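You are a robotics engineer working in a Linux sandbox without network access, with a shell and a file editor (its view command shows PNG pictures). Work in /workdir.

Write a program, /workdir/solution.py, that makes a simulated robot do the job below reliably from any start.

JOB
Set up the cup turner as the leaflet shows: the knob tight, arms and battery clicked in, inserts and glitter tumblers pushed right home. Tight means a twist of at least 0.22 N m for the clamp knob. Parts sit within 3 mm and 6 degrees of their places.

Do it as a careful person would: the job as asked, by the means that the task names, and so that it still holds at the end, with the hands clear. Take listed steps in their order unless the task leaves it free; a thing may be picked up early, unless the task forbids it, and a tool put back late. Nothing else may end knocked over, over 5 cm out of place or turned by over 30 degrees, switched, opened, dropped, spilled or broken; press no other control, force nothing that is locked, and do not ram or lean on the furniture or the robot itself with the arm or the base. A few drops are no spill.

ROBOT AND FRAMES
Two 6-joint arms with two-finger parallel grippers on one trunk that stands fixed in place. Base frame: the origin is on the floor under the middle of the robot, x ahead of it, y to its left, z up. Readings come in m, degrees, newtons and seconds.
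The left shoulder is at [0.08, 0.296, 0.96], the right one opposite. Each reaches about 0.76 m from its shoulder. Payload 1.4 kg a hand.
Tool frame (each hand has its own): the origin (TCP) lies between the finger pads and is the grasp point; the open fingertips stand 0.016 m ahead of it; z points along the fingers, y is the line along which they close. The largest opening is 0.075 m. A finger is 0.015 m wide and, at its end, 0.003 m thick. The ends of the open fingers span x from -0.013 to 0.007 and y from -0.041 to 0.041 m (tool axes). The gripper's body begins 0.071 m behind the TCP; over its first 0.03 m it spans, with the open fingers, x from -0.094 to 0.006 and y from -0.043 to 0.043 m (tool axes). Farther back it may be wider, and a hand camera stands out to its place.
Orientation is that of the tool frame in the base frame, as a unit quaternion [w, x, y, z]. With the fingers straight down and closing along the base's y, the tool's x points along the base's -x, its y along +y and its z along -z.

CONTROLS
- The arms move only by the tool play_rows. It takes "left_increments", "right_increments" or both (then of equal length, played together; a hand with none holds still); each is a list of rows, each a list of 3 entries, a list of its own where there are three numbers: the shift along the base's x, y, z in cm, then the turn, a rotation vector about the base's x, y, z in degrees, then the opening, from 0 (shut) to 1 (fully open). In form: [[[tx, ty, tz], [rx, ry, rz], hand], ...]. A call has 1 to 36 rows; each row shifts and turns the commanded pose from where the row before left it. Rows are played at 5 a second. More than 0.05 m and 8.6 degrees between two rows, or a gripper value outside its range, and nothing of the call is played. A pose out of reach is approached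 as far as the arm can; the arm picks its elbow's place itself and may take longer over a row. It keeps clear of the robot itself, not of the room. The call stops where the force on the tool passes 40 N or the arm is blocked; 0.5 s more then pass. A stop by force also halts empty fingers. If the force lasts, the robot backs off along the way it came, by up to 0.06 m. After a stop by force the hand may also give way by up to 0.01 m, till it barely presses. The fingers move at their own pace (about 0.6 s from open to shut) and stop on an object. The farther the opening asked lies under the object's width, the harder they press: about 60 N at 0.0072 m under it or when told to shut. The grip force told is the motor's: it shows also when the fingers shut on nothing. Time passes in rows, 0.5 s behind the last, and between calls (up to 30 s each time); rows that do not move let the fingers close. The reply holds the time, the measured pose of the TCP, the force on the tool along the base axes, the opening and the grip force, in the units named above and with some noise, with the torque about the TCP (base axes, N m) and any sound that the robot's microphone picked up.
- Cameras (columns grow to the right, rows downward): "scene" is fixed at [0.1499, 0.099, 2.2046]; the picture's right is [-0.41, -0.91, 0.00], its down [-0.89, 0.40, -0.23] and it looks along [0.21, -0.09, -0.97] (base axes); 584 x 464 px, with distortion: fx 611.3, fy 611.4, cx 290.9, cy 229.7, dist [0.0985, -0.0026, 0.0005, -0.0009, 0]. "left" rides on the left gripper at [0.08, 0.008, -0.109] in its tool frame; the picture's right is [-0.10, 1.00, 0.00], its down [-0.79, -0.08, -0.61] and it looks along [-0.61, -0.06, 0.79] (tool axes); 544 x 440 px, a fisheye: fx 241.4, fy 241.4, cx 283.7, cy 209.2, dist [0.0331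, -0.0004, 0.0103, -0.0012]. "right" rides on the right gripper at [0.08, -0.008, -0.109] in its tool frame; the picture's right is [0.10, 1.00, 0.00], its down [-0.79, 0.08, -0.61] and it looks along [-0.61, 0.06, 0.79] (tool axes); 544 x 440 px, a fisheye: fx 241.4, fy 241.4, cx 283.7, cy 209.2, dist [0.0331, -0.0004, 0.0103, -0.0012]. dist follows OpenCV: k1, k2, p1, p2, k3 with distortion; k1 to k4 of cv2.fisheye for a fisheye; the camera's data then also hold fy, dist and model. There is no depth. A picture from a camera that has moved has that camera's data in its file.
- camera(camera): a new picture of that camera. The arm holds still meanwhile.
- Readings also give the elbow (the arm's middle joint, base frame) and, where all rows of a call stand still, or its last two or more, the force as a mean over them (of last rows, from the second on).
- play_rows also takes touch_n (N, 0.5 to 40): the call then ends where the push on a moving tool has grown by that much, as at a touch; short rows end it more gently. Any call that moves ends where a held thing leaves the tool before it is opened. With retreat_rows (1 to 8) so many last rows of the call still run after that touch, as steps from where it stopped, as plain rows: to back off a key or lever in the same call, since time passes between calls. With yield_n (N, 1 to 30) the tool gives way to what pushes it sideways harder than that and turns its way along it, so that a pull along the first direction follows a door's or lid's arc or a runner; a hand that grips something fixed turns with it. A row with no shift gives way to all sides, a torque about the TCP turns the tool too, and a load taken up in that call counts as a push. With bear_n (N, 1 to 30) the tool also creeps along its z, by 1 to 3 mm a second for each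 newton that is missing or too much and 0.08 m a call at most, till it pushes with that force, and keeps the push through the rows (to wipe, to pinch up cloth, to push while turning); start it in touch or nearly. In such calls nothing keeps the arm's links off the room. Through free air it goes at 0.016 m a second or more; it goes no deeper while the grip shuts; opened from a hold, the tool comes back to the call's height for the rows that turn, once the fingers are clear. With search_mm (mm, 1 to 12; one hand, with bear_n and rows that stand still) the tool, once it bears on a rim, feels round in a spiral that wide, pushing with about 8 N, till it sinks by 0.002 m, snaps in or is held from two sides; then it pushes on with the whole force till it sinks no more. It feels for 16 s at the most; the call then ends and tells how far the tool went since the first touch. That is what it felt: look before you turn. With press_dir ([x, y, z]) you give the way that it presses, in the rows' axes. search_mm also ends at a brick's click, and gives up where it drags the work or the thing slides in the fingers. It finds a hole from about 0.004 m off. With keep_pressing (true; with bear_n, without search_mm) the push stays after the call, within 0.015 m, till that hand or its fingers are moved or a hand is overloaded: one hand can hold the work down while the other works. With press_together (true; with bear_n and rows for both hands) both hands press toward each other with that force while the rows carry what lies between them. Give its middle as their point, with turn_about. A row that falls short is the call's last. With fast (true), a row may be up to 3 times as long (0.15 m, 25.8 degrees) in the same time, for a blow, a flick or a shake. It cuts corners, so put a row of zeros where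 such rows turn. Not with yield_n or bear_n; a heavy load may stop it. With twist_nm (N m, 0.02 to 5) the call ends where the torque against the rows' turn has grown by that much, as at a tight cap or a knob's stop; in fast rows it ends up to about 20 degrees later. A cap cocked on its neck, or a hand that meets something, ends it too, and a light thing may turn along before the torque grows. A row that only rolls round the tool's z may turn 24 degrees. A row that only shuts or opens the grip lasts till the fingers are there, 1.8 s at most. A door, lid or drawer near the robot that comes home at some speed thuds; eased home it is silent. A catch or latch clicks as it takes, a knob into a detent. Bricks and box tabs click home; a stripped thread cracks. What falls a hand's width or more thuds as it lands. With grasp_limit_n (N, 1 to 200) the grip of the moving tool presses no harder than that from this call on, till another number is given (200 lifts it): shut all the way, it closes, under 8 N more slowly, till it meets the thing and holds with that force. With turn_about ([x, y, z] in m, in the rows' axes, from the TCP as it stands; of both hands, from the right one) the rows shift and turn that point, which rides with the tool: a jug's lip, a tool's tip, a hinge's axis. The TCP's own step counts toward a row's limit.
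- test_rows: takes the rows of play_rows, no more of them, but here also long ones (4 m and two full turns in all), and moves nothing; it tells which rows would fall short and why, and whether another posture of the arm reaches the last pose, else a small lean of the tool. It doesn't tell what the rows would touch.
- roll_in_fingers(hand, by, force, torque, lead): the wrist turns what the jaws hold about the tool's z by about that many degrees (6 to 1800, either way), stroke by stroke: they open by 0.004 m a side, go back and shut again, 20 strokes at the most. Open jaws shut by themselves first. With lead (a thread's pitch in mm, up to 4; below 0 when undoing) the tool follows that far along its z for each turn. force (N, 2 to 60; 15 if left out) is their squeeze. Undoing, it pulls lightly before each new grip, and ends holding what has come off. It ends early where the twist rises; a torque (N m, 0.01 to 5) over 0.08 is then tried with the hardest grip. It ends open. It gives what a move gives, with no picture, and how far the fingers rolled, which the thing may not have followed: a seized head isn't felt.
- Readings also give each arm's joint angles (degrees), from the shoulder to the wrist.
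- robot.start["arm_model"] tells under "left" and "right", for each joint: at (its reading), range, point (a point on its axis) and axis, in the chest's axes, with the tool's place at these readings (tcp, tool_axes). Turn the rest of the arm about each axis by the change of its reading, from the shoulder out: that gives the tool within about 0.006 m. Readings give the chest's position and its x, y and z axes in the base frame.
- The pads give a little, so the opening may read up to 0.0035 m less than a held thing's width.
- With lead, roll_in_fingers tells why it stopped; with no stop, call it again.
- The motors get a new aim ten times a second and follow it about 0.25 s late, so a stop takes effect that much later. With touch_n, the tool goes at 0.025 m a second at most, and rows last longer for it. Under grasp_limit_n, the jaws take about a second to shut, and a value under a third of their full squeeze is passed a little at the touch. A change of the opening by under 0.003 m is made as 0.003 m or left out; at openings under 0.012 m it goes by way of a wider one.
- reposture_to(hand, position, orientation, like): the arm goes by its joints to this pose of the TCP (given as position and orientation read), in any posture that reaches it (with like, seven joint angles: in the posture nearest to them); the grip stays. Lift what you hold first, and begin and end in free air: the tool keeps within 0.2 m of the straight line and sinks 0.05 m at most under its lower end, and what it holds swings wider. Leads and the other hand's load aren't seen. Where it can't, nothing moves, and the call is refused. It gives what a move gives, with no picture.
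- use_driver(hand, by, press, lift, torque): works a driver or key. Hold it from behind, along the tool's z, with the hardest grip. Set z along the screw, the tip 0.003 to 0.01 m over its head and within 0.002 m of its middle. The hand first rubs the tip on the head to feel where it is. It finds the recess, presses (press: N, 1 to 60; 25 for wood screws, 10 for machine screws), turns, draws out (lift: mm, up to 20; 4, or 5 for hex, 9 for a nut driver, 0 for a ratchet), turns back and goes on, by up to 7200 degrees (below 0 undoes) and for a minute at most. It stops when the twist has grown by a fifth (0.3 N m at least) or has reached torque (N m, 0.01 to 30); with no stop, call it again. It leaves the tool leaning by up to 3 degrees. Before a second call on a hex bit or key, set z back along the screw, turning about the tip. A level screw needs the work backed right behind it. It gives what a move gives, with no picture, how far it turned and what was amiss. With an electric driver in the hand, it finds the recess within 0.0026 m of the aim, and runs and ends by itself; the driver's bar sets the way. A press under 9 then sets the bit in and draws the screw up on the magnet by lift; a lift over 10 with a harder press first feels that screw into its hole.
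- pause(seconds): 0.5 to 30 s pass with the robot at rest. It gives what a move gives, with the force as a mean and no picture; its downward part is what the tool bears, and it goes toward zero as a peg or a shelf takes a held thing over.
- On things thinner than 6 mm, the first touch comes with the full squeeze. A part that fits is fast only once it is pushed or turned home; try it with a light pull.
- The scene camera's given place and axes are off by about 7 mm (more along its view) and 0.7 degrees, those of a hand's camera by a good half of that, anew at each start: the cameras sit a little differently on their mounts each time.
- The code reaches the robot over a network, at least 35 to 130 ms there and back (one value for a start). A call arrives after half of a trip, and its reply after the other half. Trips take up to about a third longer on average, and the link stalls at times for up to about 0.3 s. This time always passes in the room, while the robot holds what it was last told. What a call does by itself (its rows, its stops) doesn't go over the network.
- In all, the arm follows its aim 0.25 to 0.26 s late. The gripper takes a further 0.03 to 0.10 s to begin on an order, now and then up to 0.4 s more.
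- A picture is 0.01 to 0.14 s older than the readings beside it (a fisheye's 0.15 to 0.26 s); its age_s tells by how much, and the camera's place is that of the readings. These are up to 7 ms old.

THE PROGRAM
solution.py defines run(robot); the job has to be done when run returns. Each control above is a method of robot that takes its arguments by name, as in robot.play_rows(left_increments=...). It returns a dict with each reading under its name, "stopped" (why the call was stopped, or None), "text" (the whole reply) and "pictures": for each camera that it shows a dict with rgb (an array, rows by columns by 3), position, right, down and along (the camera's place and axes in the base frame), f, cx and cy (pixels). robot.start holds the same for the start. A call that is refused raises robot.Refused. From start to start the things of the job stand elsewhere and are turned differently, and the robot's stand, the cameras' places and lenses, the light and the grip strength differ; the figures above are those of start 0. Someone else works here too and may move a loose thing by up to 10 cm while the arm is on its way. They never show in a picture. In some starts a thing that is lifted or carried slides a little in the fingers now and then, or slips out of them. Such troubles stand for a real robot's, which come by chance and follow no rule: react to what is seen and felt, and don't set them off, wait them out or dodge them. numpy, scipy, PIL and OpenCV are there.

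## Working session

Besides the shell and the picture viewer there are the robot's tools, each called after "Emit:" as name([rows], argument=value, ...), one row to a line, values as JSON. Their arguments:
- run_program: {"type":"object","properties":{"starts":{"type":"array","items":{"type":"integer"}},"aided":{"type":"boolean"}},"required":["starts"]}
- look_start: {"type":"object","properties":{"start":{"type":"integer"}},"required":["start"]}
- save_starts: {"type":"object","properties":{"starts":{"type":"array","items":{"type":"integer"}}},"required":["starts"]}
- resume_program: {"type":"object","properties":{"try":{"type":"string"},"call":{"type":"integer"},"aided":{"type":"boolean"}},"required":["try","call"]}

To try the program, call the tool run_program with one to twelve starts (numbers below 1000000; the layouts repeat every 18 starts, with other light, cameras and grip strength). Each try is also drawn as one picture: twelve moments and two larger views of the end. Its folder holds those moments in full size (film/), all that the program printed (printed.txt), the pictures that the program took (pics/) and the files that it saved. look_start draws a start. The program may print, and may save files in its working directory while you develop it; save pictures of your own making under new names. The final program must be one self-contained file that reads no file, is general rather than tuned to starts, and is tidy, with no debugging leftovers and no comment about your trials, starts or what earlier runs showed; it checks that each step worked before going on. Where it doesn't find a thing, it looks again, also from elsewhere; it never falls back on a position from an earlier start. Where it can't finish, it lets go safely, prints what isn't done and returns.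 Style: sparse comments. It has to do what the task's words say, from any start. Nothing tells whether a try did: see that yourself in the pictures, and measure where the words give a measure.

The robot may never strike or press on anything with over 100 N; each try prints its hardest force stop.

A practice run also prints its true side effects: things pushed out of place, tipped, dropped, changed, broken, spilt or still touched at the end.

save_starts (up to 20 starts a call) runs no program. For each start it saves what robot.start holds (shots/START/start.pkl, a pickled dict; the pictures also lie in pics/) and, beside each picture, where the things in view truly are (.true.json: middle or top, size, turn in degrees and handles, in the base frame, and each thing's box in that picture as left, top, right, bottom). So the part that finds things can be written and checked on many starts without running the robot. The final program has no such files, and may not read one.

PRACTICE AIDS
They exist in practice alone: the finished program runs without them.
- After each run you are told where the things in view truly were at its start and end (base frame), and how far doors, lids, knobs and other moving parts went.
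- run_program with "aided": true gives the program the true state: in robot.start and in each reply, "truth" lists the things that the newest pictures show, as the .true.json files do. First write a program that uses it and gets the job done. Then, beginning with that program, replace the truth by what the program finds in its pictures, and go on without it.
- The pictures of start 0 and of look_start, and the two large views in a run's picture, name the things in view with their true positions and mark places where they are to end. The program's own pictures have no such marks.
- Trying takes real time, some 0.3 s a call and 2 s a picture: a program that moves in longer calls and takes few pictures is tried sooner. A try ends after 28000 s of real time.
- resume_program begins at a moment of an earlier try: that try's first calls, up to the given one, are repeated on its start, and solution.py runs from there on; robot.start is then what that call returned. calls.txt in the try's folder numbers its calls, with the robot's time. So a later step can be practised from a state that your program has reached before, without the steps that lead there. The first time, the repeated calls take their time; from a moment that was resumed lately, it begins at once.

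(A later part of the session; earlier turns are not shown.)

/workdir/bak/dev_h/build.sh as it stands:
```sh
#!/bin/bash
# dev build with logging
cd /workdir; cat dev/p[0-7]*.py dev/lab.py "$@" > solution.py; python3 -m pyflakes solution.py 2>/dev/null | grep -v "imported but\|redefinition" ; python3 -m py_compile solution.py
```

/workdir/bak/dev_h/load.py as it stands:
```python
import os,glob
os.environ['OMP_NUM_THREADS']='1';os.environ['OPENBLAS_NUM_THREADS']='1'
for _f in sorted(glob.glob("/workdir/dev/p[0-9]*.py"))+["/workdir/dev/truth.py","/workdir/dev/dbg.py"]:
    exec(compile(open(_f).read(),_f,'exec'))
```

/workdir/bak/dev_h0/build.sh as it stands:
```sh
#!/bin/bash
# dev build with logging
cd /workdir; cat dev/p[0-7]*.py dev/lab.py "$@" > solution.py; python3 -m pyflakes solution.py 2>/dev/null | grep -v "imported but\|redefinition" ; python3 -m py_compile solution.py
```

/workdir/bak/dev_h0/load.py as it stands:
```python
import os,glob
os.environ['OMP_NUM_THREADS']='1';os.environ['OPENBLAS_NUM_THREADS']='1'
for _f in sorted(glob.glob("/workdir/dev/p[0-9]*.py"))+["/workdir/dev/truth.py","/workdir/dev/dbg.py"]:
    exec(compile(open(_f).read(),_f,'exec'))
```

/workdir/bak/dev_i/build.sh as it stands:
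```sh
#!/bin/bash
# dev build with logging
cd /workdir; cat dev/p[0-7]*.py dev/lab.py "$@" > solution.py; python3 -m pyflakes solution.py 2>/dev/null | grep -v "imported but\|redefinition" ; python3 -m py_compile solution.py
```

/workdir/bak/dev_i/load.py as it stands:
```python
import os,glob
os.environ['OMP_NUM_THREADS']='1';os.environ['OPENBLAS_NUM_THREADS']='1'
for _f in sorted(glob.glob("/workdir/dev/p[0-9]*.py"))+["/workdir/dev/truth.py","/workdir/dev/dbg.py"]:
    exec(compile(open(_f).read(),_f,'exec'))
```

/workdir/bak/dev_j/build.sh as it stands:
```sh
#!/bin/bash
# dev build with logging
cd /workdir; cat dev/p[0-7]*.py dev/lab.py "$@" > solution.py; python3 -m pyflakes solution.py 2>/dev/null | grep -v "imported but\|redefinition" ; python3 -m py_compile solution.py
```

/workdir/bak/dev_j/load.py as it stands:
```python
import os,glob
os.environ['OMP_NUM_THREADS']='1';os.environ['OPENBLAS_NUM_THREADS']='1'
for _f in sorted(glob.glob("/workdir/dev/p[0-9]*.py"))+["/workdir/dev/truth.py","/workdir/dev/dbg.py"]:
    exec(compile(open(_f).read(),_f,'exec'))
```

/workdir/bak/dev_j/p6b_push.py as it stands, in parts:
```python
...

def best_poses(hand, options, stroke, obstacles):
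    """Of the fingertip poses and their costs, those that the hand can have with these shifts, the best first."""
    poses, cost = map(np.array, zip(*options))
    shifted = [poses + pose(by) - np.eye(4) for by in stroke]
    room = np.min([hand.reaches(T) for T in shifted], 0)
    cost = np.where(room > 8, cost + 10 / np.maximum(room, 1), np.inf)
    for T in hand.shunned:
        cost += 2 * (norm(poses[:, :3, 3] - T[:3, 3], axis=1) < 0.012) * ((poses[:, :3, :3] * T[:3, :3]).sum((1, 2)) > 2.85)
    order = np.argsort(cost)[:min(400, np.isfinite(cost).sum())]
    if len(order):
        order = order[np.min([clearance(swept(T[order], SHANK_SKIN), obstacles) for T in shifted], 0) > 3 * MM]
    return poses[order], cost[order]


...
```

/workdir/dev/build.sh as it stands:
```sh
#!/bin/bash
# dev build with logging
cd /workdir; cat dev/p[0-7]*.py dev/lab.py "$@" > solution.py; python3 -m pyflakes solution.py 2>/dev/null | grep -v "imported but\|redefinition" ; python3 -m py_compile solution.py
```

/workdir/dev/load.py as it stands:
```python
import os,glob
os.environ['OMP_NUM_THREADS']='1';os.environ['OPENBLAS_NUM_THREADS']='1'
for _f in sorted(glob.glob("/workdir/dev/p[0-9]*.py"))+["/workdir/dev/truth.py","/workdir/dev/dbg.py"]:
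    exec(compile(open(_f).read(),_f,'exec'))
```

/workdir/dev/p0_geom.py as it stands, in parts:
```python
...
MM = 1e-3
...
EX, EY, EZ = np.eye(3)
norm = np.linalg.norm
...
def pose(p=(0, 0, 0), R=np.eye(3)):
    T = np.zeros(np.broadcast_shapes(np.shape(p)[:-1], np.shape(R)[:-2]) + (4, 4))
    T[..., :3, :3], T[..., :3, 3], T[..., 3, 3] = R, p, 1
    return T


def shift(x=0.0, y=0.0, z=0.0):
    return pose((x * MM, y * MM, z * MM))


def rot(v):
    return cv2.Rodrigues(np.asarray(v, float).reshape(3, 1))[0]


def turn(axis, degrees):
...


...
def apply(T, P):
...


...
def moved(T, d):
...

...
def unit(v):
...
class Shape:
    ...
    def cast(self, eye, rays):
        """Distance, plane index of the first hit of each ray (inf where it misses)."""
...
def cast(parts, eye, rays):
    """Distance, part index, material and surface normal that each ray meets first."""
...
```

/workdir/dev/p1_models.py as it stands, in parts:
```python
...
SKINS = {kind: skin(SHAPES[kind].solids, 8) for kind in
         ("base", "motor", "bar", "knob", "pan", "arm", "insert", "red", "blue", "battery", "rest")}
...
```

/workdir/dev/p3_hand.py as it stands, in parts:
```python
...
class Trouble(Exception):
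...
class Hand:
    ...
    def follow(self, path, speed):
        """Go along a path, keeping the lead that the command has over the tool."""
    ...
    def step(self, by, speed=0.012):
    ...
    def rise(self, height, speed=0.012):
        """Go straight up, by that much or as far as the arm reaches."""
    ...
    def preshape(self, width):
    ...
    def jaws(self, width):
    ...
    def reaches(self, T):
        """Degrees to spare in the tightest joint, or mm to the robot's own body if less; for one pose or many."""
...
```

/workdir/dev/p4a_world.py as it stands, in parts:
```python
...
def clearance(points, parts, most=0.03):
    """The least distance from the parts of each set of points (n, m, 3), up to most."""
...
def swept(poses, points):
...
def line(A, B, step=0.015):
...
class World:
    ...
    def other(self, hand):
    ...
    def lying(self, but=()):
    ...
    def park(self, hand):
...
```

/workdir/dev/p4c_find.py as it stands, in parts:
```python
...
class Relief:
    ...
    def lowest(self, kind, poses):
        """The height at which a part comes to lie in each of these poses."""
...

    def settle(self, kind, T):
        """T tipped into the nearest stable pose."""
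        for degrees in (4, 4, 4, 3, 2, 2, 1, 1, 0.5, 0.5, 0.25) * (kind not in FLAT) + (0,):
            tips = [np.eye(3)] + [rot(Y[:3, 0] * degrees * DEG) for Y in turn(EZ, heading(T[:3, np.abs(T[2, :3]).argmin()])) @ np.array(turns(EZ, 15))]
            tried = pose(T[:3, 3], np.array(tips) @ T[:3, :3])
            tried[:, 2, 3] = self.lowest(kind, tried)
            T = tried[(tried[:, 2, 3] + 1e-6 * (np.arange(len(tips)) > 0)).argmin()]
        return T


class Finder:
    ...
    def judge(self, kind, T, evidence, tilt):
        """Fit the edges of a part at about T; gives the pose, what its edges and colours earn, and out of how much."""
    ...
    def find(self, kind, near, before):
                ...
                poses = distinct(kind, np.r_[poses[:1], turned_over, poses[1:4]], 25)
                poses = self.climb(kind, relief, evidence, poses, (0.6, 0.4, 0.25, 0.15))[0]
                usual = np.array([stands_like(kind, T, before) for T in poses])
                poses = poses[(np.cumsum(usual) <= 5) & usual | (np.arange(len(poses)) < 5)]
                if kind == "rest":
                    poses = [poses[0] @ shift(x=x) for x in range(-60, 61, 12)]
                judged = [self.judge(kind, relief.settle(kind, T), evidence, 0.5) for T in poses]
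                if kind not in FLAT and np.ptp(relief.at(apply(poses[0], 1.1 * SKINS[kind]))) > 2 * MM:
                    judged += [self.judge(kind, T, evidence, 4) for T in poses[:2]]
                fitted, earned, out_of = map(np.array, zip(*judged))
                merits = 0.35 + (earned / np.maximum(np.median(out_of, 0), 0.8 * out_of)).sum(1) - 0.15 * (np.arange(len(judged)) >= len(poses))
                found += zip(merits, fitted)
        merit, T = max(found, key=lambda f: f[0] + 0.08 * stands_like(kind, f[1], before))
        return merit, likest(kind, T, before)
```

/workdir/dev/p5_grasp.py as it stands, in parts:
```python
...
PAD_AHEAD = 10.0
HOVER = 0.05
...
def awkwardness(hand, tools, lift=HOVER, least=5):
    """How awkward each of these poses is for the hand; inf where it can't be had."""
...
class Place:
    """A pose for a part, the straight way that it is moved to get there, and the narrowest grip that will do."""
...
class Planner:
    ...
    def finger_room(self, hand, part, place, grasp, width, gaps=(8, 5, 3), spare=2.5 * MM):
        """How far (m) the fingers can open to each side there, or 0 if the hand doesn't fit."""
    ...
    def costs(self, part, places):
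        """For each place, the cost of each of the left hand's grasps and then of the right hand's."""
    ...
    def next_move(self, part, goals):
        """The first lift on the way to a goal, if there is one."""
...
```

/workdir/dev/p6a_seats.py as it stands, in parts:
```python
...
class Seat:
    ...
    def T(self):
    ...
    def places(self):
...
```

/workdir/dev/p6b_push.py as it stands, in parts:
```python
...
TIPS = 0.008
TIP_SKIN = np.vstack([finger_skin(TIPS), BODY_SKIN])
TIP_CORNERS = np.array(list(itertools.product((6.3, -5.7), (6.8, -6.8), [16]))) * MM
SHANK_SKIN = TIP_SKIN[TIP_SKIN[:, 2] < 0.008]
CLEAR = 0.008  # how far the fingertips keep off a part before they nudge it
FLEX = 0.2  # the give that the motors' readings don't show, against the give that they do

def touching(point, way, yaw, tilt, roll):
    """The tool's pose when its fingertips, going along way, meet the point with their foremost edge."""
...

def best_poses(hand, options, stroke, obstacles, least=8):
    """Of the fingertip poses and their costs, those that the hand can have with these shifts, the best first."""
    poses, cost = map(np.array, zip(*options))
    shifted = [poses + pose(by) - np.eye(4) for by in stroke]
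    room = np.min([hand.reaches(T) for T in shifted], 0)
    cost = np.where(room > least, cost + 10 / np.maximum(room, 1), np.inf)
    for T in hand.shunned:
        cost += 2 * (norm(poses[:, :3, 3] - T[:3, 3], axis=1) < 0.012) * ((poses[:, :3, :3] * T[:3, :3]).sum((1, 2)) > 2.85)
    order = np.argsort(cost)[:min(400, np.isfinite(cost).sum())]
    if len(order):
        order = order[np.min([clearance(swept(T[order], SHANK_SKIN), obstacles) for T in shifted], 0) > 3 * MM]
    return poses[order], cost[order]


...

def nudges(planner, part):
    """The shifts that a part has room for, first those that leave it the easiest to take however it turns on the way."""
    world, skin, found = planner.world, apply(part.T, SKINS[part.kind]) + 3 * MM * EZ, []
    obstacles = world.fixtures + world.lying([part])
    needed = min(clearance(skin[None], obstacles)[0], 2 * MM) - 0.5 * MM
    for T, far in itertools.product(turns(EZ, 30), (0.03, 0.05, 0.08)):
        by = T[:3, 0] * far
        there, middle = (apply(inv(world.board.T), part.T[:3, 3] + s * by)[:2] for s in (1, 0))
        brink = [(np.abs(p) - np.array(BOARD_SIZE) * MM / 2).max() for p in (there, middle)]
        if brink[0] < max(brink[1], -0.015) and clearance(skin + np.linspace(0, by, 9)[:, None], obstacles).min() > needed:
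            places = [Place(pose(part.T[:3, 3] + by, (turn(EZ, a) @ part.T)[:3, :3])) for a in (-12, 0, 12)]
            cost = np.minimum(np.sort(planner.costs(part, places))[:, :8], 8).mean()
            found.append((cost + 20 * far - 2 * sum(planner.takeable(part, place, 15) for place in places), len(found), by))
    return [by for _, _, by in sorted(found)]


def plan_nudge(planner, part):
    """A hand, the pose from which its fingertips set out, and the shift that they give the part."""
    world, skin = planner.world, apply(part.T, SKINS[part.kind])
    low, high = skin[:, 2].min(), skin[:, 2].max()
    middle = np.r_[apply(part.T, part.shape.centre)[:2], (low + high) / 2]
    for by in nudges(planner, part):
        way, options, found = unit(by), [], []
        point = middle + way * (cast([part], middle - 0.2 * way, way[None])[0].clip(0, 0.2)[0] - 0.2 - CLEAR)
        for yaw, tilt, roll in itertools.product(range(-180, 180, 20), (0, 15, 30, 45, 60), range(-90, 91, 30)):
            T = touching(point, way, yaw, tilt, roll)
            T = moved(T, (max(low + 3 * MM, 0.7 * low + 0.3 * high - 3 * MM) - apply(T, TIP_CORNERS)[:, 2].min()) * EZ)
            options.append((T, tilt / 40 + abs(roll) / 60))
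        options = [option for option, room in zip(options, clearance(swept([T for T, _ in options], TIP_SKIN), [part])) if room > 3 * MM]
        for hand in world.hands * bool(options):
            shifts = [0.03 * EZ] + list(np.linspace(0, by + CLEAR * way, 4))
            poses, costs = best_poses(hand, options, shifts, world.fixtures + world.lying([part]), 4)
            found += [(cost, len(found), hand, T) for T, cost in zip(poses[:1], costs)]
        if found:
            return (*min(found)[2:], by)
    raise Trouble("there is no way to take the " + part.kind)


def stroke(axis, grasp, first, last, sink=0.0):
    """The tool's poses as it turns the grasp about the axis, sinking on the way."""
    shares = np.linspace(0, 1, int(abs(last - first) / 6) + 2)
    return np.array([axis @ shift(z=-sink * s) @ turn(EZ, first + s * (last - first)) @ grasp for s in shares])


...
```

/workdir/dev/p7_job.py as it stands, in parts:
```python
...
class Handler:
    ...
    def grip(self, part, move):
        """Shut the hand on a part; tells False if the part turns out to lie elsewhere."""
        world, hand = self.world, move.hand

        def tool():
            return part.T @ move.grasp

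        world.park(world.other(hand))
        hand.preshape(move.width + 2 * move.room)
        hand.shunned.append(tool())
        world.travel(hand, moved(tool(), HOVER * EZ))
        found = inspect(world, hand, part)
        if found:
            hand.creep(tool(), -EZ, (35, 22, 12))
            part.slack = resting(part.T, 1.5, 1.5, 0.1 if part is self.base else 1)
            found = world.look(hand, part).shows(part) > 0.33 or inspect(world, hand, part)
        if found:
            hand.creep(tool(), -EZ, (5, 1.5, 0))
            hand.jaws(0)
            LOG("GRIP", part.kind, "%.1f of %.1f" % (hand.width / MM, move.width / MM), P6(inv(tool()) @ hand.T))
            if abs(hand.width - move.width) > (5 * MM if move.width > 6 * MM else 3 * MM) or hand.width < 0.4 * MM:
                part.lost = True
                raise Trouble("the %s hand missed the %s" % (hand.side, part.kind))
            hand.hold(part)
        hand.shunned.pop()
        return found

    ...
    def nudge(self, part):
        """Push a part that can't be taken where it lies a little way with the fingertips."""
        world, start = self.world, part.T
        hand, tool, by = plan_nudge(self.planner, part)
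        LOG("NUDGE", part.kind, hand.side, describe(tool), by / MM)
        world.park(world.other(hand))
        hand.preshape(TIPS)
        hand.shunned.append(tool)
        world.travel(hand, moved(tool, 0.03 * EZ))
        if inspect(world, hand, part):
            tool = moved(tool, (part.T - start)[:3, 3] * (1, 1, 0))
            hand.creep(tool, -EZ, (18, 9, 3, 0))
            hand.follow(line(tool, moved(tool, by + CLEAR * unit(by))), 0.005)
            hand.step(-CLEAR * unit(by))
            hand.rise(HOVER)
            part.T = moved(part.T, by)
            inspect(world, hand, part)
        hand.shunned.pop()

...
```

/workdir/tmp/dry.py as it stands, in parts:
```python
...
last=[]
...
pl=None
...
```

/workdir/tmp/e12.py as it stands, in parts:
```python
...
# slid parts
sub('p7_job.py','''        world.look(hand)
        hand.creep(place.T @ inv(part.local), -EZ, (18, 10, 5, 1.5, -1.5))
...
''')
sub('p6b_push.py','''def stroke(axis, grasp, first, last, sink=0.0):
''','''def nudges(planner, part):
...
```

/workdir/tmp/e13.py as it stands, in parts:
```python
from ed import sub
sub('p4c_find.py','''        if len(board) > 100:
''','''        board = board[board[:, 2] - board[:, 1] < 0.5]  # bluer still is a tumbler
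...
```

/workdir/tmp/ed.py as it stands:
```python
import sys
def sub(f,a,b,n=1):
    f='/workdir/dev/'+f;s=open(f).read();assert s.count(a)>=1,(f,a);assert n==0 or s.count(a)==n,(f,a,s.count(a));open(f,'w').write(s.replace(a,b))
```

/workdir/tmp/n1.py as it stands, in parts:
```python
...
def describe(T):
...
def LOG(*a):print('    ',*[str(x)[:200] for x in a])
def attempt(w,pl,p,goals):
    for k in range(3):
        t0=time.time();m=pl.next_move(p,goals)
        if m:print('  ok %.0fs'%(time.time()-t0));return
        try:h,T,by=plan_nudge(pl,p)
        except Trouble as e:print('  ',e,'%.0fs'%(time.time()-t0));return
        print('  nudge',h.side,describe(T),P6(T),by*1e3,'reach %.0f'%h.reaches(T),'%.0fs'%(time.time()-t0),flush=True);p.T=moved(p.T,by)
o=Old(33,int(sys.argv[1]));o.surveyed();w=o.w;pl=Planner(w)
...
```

View /workdir/shots/247/pics/000_scene.png

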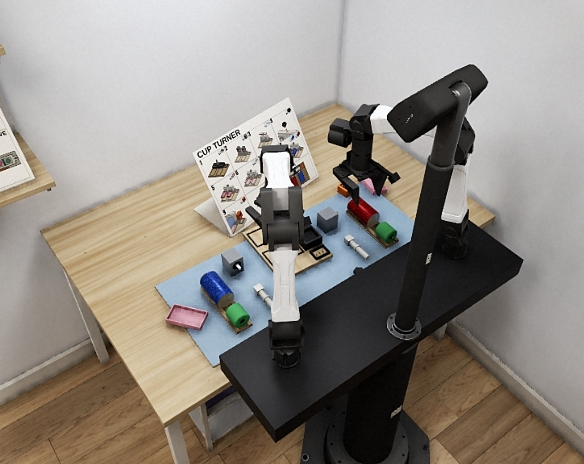

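```bash
cd /workdir/tmp; cat > n2.py <<'EOF'
exec(open('n1.py').read().split("for a in (0,-15")[0])
p.T=pose(T0[:3,3]*(1,1,0)+(0.001,0,0.753))@turn(EZ,-8)
print([tuple((b*1e3).round()) for b in nudges(pl,p)])
opts=list(itertools.product(range(-180,180,20),(0,15,30,45,60),range(-90,91,30)))
for x in (0.17,0.18,0.19,0.2,0.21):
    Ts=np.array([touching(np.array((x,0.116,0.752)),EX,*o_) for o_ in opts])
    for h in w.hands:
        r=np.minimum(h.reaches(Ts),h.reaches(Ts+pose(0.03*EZ)-np.eye(4)));r0=h.reaches(Ts);k=r.argmax();print(x,h.side,(r>4).sum(),(r>0).sum(),'best %.0f'%r[k],opts[k],'low only %.0f'%r0.max(),opts[r0.argmax()],end=' | ')
    print()
for dx in (0,5,10,15,20,30):
    print(dx,[np.isfinite(pl.costs(p,[Place(moved(p.T@turn(EZ,a),dx*MM*EX))])).sum() for a in (-20,-10,0,10,20)])
EOF
python3 n2.py 247
```

```text
[200.9 116.1 752.4|-0.6 -10.7 -8.2] [366.4 23.1 748.0|0.0 0.0 -1.0]
[(np.float64(43.0), np.float64(-25.0), np.float64(0.0)), (np.float64(26.0), np.float64(-15.0), np.float64(0.0)), (np.float64(69.0), np.float64(-40.0), np.float64(0.0)), (np.float64(40.0), np.float64(-69.0), np.float64(0.0)), (np.float64(25.0), np.float64(-43.0), np.float64(0.0)), (np.float64(15.0), np.float64(26.0), np.float64(0.0)), (np.float64(15.0), np.float64(-26.0), np.float64(0.0)), (np.float64(-0.0), np.float64(-30.0), np.float64(0.0)), (np.float64(-0.0), np.float64(-50.0), np.float64(0.0)), (np.float64(-0.0), np.float64(-80.0), np.float64(0.0))]
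0.17 left 0 0 best -14 (-140, 60, -90) low only -2 (-140, 60, -90) | 0.17 right 0 0 best -18 (140, 60, 90) low only -3 (140, 60, 90) | 
0.18 left 0 0 best -4 (-140, 60, -90) low only 6 (-140, 60, -90) | 0.18 right 0 0 best -8 (140, 60, 90) low only 4 (140, 60, 90) | 
0.19 left 1 5 best 6 (-140, 60, -90) low only 14 (-140, 60, -90) | 0.19 right 0 1 best 2 (140, 60, 90) low only 12 (140, 60, 90) | 
0.2 left 26 46 best 17 (-140, 60, -90) low only 23 (-140, 60, -90) | 0.2 right 13 24 best 12 (140, 60, 90) low only 21 (140, 60, 90) | 
0.21 left 53 70 best 27 (-140, 60, -90) low only 31 (-140, 60, -90) | 0.21 right 33 46 best 22 (140, 60, 90) low only 29 (140, 60, 90) | 
0 [np.int64(16), np.int64(4), np.int64(0), np.int64(0), np.int64(0)]
5 [np.int64(22), np.int64(10), np.int64(0), np.int64(0), np.int64(0)]
10 [np.int64(35), np.int64(18), np.int64(0), np.int64(0), np.int64(0)]
15 [np.int64(40), np.int64(29), np.int64(2), np.int64(0), np.int64(8)]
20 [np.int64(52), np.int64(48), np.int64(11), np.int64(0), np.int64(26)]
30 [np.int64(81), np.int64(90), np.int64(77), np.int64(69), np.int64(70)]
```

```bash
cd /workdir/tmp; cat > e14.py <<'EOF'
from ed import sub
sub('p4c_find.py','''    def settle(self, kind, T):
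''','''    def flatten(self, kind, T):
        """T laid level on its nearest side, as it may lie on a brink."""
        up = T[:3, np.abs(T[2, :3]).argmax()]
        T = pose(T[:3, 3], rot(np.cross(up * np.sign(up[2]), EZ)) @ T[:3, :3])
        return moved(T, (self.lowest(kind, T[None])[0] - T[2, 3]) * EZ)

    def settle(self, kind, T):
''')
sub('p4c_find.py','''                    judged += [self.judge(kind, T, evidence, 4) for T in poses[:2]]
''','''                    judged += [self.judge(kind, relief.flatten(kind, poses[0]), evidence, 0.5)]
                    judged += [self.judge(kind, T, evidence, 4) for T in poses[:2]]
''')
sub('p4c_find.py','(np.arange(len(judged)) >= len(poses))','(np.arange(len(judged)) > len(poses))')
s=open('/workdir/dev/p6b_push.py').read()
a,b=s.index('def plan_nudge'),s.index('def stroke(')
s=s[:a]+'''def skew_pinches(planner, part):
    """Grasps that may be turned off the part's faces, which is good enough to drag it by; the easiest first."""
    grasps, found = planner.grasps[part.kind], []
    pads = (grasps.T @ shift(z=PAD_AHEAD))[:, :3, 3]
    for hand, skew in itertools.product(planner.world.hands, range(-36, 37, 12)):
        T = pose(pads) @ turn(part.T[2, :3], skew) @ pose(-pads) @ grasps.T
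        costs = awkwardness(hand, part.T @ T) + grasps.cost + abs(skew) / 20
        found += [(costs[g], hand, T[g], grasps.width[g] + abs(skew) / 2 * MM) for g in np.nonzero(np.isfinite(costs))[0]]
    found = [option[1:] for option in sorted(found, key=lambda option: option[0])[:300]]
    return [(hand, grasp, width) for hand, grasp, width in found if planner.finger_room(hand, part, Place(part.T), grasp, width, [6])]


def side_push(world, part, by):
    """The hand and pose from which the fingertips can push a part by that much, if there is one."""
    way, heights = unit(by), apply(part.T, SKINS[part.kind])[:, 2]
    behind = np.r_[apply(part.T, part.shape.centre)[:2], heights.mean()] - 0.2 * way
    point = behind + way * (min(cast([part], behind, way[None])[0][0], 0.2) - CLEAR)
    options, height = [], heights.min() + max(3 * MM, 0.3 * np.ptp(heights) - 3 * MM)
    for yaw, tilt, roll in itertools.product(range(-180, 180, 20), (0, 15, 30, 45, 60), range(-90, 91, 30)):
        T = touching(point, way, yaw, tilt, roll)
        options.append((moved(T, (height - apply(T, TIP_CORNERS)[:, 2].min()) * EZ), tilt / 40 + abs(roll) / 60))
    options = list(itertools.compress(options, clearance(swept([T for T, _ in options], TIP_SKIN), [part]) > 3 * MM))
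    shifts = [0.03 * EZ, *np.linspace(0, by + CLEAR * way, 4)]
    found = [(cost, hand, T) for hand in world.hands * bool(options)
             for T, cost in zip(*best_poses(hand, options, shifts, world.fixtures + world.lying([part])))]
    return found and min(found, key=lambda option: option[0])[1:]


def plan_nudge(planner, part):
    """A way to shift a part that can't be taken: a hand, its pose and opening, and how far the hand moves."""
    pinches = skew_pinches(planner, part)
    for by in nudges(planner, part):
        there = Place(moved(part.T, by), unit(by), norm(by))
        for hand, grasp, width in pinches[:20]:
            if hand.reaches(there.T @ grasp) > 5 and planner.finger_room(hand, part, there, grasp, width, [6]):
                return hand, part.T @ grasp, width + 12 * MM, by + 2 * MM * EZ
        push = side_push(planner.world, part, by)
        if push:
            return (*push, TIPS, by + CLEAR * unit(by))
    raise Trouble("there is no way to take the " + part.kind)


'''+s[b:]
s=s.replace('def best_poses(hand, options, stroke, obstacles, least=8):','def best_poses(hand, options, stroke, obstacles):').replace('np.where(room > least, cost','np.where(room > 8, cost')
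a,b=s.index('def nudges('),s.index('def stroke(')
open('/workdir/dev/p6b_push.py','w').write(s[:a]+s[b:])
open('/workdir/dev/p6d_nudge.py','w').write('\n\n# ---------------------------------------------------------------- parts that lie where they can\'t be taken\n\nCLEAR = 0.008  # how far the fingertips keep off a part before they push it\n\n\n'+s[a:b].rstrip()+'\n')
sub('p6b_push.py','CLEAR = 0.008  # how far the fingertips keep off a part before they nudge it\n','')
sub('p7_job.py','''        """Push a part that can't be taken where it lies a little way with the fingertips."""
        world, start = self.world, part.T
        hand, tool, by = plan_nudge(self.planner, part)
        LOG("NUDGE", part.kind, hand.side, describe(tool), by / MM)
        world.park(world.other(hand))
        hand.preshape(TIPS)
''','''        """Drag or push a part a little way, to where it can be taken."""
        world, start = self.world, part.T
        hand, tool, opening, by = plan_nudge(self.planner, part)
        LOG("NUDGE", part.kind, hand.side, describe(tool), opening / MM, by / MM)
        world.park(world.other(hand))
        hand.preshape(opening)
''')
sub('p7_job.py','''            hand.follow(line(tool, moved(tool, by + CLEAR * unit(by))), 0.005)
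            hand.step(-CLEAR * unit(by))
            hand.rise(HOVER)
            part.T = moved(part.T, by)
''','''            hand.jaws(0)
            hand.follow(line(tool, moved(tool, by)), 0.005)
            hand.jaws(opening)
            hand.step(-3 * MM * unit(by))
            hand.rise(HOVER)
            part.T = moved(part.T, by * (1, 1, 0))
''')
EOF
python3 e14.py; sed -i 's/try:h,T,by=plan_nudge/try:h,T,op,by=plan_nudge/; s/P6(T),by\*1e3/P6(T),op,by*1e3/; s/p.T=moved(p.T,by)/p.T=moved(p.T,by*(1,1,0))/' n1.py; rm old247.pkl; python3 n1.py 247 > n1a.txt 2>&1 & python3 n1.py 234 | cut -c1-170; wait; cut -c1-170 n1a.txt
```

```text
[676.7 -133.5 762.4|-62.2 78.9 -79.2] [521.3 103.3 748.0|0.0 0.0 1.5]
turn 0
  nudge right t40/y-1 [677.0 -135.0 774.1|1.8 139.8 -0.6] 0.062 [-69.28  40.     2.  ] reach 22 2s
     PLAN battery 12.9 [('right', 't29/y105', '[0.0 -12.7 2.0|-46.7 46.7 80.9]', 0.008), ('right', 't50/y92', '[0.0 -11.7 13.4|-97.5 97.5 45.5]', 0.008)]
  ok 17s
turn -15
  nudge right t40/y-4 [676.4 -136.3 774.1|5.5 139.7 -1.9] 0.06799999999999999 [-30.   0.   2.] reach 21 2s
     PLAN battery 13.5 [('right', 't40/y-59', '[0.0 -11.7 0.6|-39.0 39.0 83.7]', 0.008), ('right', 't50/y92', '[0.0 -11.7 13.4|-97.5 97.5 45.5]', 0.008)]
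  ok 17s
turn -30
     PLAN battery 14.8 [('right', 't40/y30', '[6.4 -3.7 0.0|-86.0 -31.3 31.3]', 0.008), ('right', 't50/y92', '[0.0 -11.7 13.4|-97.5 97.5 45.5]', 0.008)]
  ok 15s
turn 25
     PLAN battery 13.4 [('right', 't40/y-59', '[0.0 -11.7 0.6|-39.0 39.0 83.7]', 0.008), ('right', 't50/y92', '[0.0 -11.7 13.4|-97.5 97.5 45.5]', 0.008)]
  ok 16s
     SURVEY base 1.26 rest 0.87 rest 0.82 red 1.38 blue 1.29 insert 1.44 insert 1.42 pan 1.43 pan 1.36 motor 1.55 motor 1.52 battery 1.59 bar 1.47 arm 1.45 arm 1.52 knob 
[200.3 116.2 752.4|-0.0 -0.4 -8.1] [366.4 23.1 748.0|0.0 0.0 -1.0]
turn 0
  nudge left t20/y45 [206.1 143.4 767.8|62.8 -148.6 11.6] 0.05740000000000001 [ 43.3 -25.    2. ] reach 10 1s
     PLAN bar 6.6 [('left', 't30/y-91', '[0.0 5.0 14.7|110.4 110.4 -29.6]', 0.008)]
  ok 0s
turn -15
     PLAN bar 9.0 [('left', 't9/y88', '[0.0 51.7 15.8|122.0 -122.0 10.7]', 0.008)]
  ok 0s
turn -30
     PLAN bar 7.3 [('left', 't20/y88', '[0.0 28.4 15.4|116.4 -116.4 20.5]', 0.008)]
  ok 0s
turn 25
  nudge left t9/y-49 [215.9 67.0 766.3|-71.0 -155.5 -6.7] 0.0514 [50.  0.  2.] reach 11 2s
     PLAN bar 6.2 [('left', 't10/y88', '[0.0 -1.7 13.8|-122.0 -122.0 -10.7]', 0.008)]
  ok 0s
```

```bash
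cd /workdir/tmp; cat dry.py
```

```text
exec(open('/workdir/dev/load.py').read())
last=[]
def LOG(*a):last[:]=a
def P6(T):return ''
pl=None
for i in list(map(int,sys.argv[1:])) or range(18):
    w=fake_world(i);t0=time.time();out=[]
    if pl is None:pl=Planner(w)
    pl.world=w
    for it in range(12):
        path,off=plan_base(w)
        if not path:break
        if off:
            ghosts=[new_part('base',T) for T in path[::4]+path[-1:]]
            try:m=pl.next_move(off[0],pl.rated(off[0],pl.stops(off[0],ghosts,True,24),[p for s in seats(ghosts[-1]) if s.kind==off[0].kind for p in s.places()]));off[0].T=m.place.T;out.append('clear %s %s %s'%(off[0].kind,last[2],(apply(inv(w.board.T),m.place.T[:3,3])*1e3).round()))
            except Trouble as e:out.append(str(e));break
        else:
            m,p=plan_drag(pl,path);w.base.T=p[-1];L=inv(w.board.T)@p[-1];out.append('drag %s %s %d/%d (%.0f,%.0f,%.0f)'%(m.hand.side[0],describe(p[-1]@m.grasp),len(p),len(path),L[0,3]*1e3,L[1,3]*1e3,heading(L[:3,0])))
    print(i,w.base.T[:2,3].round(2),'u%.1f'%unhandiness(w,w.base.T[None,:3,3])[0],'; '.join(out));out=[]
    for seat in seats(w.base):
        c=[p for p in w.parts if p.kind==seat.kind and p.parent is None]
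        part=min(c,key=lambda p:-(inv(w.board.T)@p.T)[1,3]*np.sign(seat.local[1,3]))
        try:
            pl.next_move(part,seat.places());mv=last[3];cost=float(last[2])
            out.append('%s %s %s %.0f'%(seat.kind[:3],''.join(m[0][0] for m in mv),mv[-1][1].split('/')[0],cost-5*len(mv)))
        except Trouble:out.append(seat.kind.upper()+' FAIL')
        part.parent=w.base;part.local=seat.local;seat.part=part
        try:
            if seat.kind=='knob':h,g,sp=plan_turning(w,seat.T@shift(z=7.5)@turn(EZ,i*7));out[-1]+=' T(%s %s %d)'%(h.side[0],describe(g),sp)
            if seat.kind in AXLE:
                t1=time.time();h,T,H=plan_press(w,seat,apply(part.T,(part.shape.corners[:,0].min(),0,0))+0.014*EZ*(seat.kind=='insert'),0.003);out[-1]+=' P(%s %s %s %d)'%(h.side[0],describe(T),describe(H),apply(inv(w.base.T)@H,(0,0,.016))[1]*1e3-seat.local[1,3]*1e3)
            if seat.kind=='battery':h,T=plan_top_press(w,part,apply(part.T,(0,0,.021)));out[-1]+=' P(%s %s)'%(h.side[0],describe(T))
        except Trouble as e:out[-1]+=' PFAIL'
    print('    ','|'.join(out),'%.0fs'%(time.time()-t0),flush=True)
```

```bash
cd /workdir/tmp; python3 - <<'EOF'
s=open('dry.py').read()
s=s.replace("pl.next_move(part,seat.places());mv=last[3]","""m=pl.next_move(part,seat.places())
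            if not m:
                by=plan_nudge(pl,part)[3];part.T=moved(part.T,by*(1,1,0));out.append('NUDGE');m=pl.next_move(part,seat.places())
            if not m:raise Trouble()
            mv=last[3]""")
open('dry.py','w').write(s)
EOF
python3 dry.py 0 1 2 4 5 3 6 8 10 > d1.txt 2>&1 & timeout 570 python3 dry.py 7 12 13 15 16 9 11 14 17 > d2.txt 2>&1; cat d1.txt d2.txt | sed 's/ P([^)]*)//g; s/ T([^)]*)//g' | cut -c1-330
```

```text
0 [0.43 0.09] u0.3 clear bar 7.7 [-65. 480.  -3.]; drag l t30/y2 13/13 (-80,-10,-0)
     mot l t30 1|mot rr t40 2|bar l t20 1|kno rl t40 6|pan l t19 0|pan r t30 0|arm l t30 0|arm r t30 0|ins l t19 0|ins r t19 0|red r t24 1|blu l t19 0|bat rr t50 3 65s
1 [0.38 0.05] u1.6 
     mot l t19 0|mot r t19 1|NUDGE|bar l t19 1|kno l t20 1|pan l t19 0|pan r t19 0|arm l t30 1|arm r t30 1|ins l t15 1|ins r t14 1|red r t24 0|blu l t19 0|bat rr t50 2 53s
2 [0.43 0.03] u0.6 
     mot l t19 0|mot r t30 1|bar l t20 1|kno l t30 1|pan l t19 2|pan r t19 0|arm l t30 1|arm r t30 0|ins l t10 0|ins r t19 0|red r t24 0|blu l t19 0|bat rr t50 2 53s
4 [0.46 0.12] u2.1 
     mot l t19 0|mot r t40 1|bar l t19 1|kno l t20 0|pan l t19 0|pan r t19 1|arm l t30 0|arm l t30 0|ins l t19 0|ins l t20 0|red l t29 1|blu l t19 0|bat rr t50 2 35s
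5 [0.42 0.03] u0.7 
     mot l t19 0|mot r t30 1|bar l t30 1|kno ll t50 6|pan l t19 0|pan r t19 0|arm l t30 0|arm r t30 0|ins l t10 0|ins r t17 1|red r t24 0|blu l t19 0|bat r t50 2 39s
3 [0.42 0.05] u0.5 clear bar 7.3 [ 35. 360.   5.]; drag l t40/y-1 15/15 (-90,30,-0)
     mot l t30 1|mot r t40 1|bar l t20 1|kno l t50 3|pan l t19 0|pan r t19 0|arm ll t30 3|arm r t30 0|ins l t19 0|ins r t19 0|red r t24 0|blu l t19 0|bat rr t50 2 58s
6 [0.43 0.07] u0.1 clear motor 6.6 [ -85. -360.   31.]; clear pan 6.1 [ 35. 360.   8.]; clear arm 6.9 [-25. 220.  12.]; drag l t30/y-2 39/39 (-30,-70,-0)
     mot l t19 0|mot r t30 1|bar l t19 1|kno rl t50 5|pan l t19 0|pan l t19 0|arm ll t30 1|arm l t30 0|ins l t19 0|ins r t19 0|red r t24 0|blu l t19 0|bat rr t50 2 124s
8 [0.43 0.06] u0.0 
     mot l t19 0|mot r t30 1|bar l t10 2|kno rr t50 5|pan l t19 0|pan r t20 3|arm l t30 0|arm l t30 0|ins l t10 0|ins r t17 1|red r t24 0|blu l t19 0|bat rr t50 2 46s
7 [0.45 0.1 ] u1.3 drag l t30/y2 5/5 (-10,0,-0)
     mot l t19 0|mot r t40 1|bar l t10 1|kno l t20 1|pan l t19 0|pan r t40 1|arm l t30 0|arm l t30 0|ins l t19 0|ins r t19 0|red r t33 1|blu l t19 0|bat rr t50 2 49s
12 [0.46 0.09] u2.0 drag l t30/y-3 6/6 (-10,30,-0)
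     mot l t19 0|mot r t40 1|bar l t19 1|kno l t19 0|pan l t19 0|pan r t19 0|arm l t30 1|arm l t30 0|ins l t19 0|ins r t24 0|red r t33 1|blu l t19 0|bat rr t50 2 47s
13 [0.41 0.02] u0.3 clear motor 6.2 [  35. -200.   31.]; drag r t30/y88 28/28 (40,0,-0)
     mot l t20 0|mot r t20 1|NUDGE|bar l t20 1|kno l t20 1|pan l t20 0|pan r t20 0|arm l t30 1|arm r t30 1|ins l t15 1|ins r t14 1|red r t20 0|blu l t20 0|bat rr t50 2 78s
15 [0.43 0.04] u0.5 
     mot l t19 0|mot r t30 1|bar l t20 1|kno l t20 0|pan l t19 0|pan r t19 0|arm l t30 0|arm r t30 0|ins l t10 0|ins r t19 0|red r t24 0|blu l t19 0|bat rr t50 2 44s
16 [0.42 0.1 ] u0.2 clear bar 6.4 [ -5. 360.   5.]; drag l t30/y0 14/14 (-80,30,0)
     mot l t19 1|mot r t40 1|bar l t20 0|kno l t20 0|pan l t19 0|pan r t19 0|arm ll t30 3|arm r t30 0|ins l t19 0|ins r t19 0|red r t24 1|blu l t19 0|bat rr t50 3 48s
9 [0.42 0.04] u0.0 clear motor 6.4 [ 115. -200.   31.]; drag l t30/y-1 29/29 (50,-10,-0); drag l t30/y-1 5/5 (20,0,-0)
     mot l t19 0|mot r t30 1|bar l t20 1|kno l t20 1|pan l t19 0|pan r t19 0|arm l t30 0|arm l t30 0|ins l t10 0|ins r t17 1|red r t24 0|blu l t19 0|bat rr t50 2 85s
11 [0.43 0.09] u0.2 clear motor 6.2 [  35. -200.   31.]; drag l t10/y90 50/50 (20,0,0)
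     mot l t19 0|mot l t30 1|bar l t19 1|kno l t30 0|pan l t19 0|pan r t30 1|arm l t30 0|arm l t30 0|ins l t10 0|ins r t17 1|red r t24 0|blu l t19 0|bat rr t50 2 61s
14 [0.42 0.08] u0.0 clear bar 6.4 [-45. 360.   5.]; clear arm 6.1 [-65. 200.  12.]; drag l t0/y-139 41/51 (-50,10,40); drag l t20/y-88 11/11 (-50,10,0)
     mot l t19 0|mot r t30 1|bar l t20 0|kno l t20 0|pan l t19 0|pan r t40 3|arm l t30 0|arm r t30 0|ins l t19 0|ins r t19 0|red r t24 0|blu l t19 0|bat rr t50 2 53s
```

```bash
cd /workdir; dev/build.sh; cp -r dev bak/dev_k; wc solution.py
```

```text
  2739  17171 139604 solution.py
```

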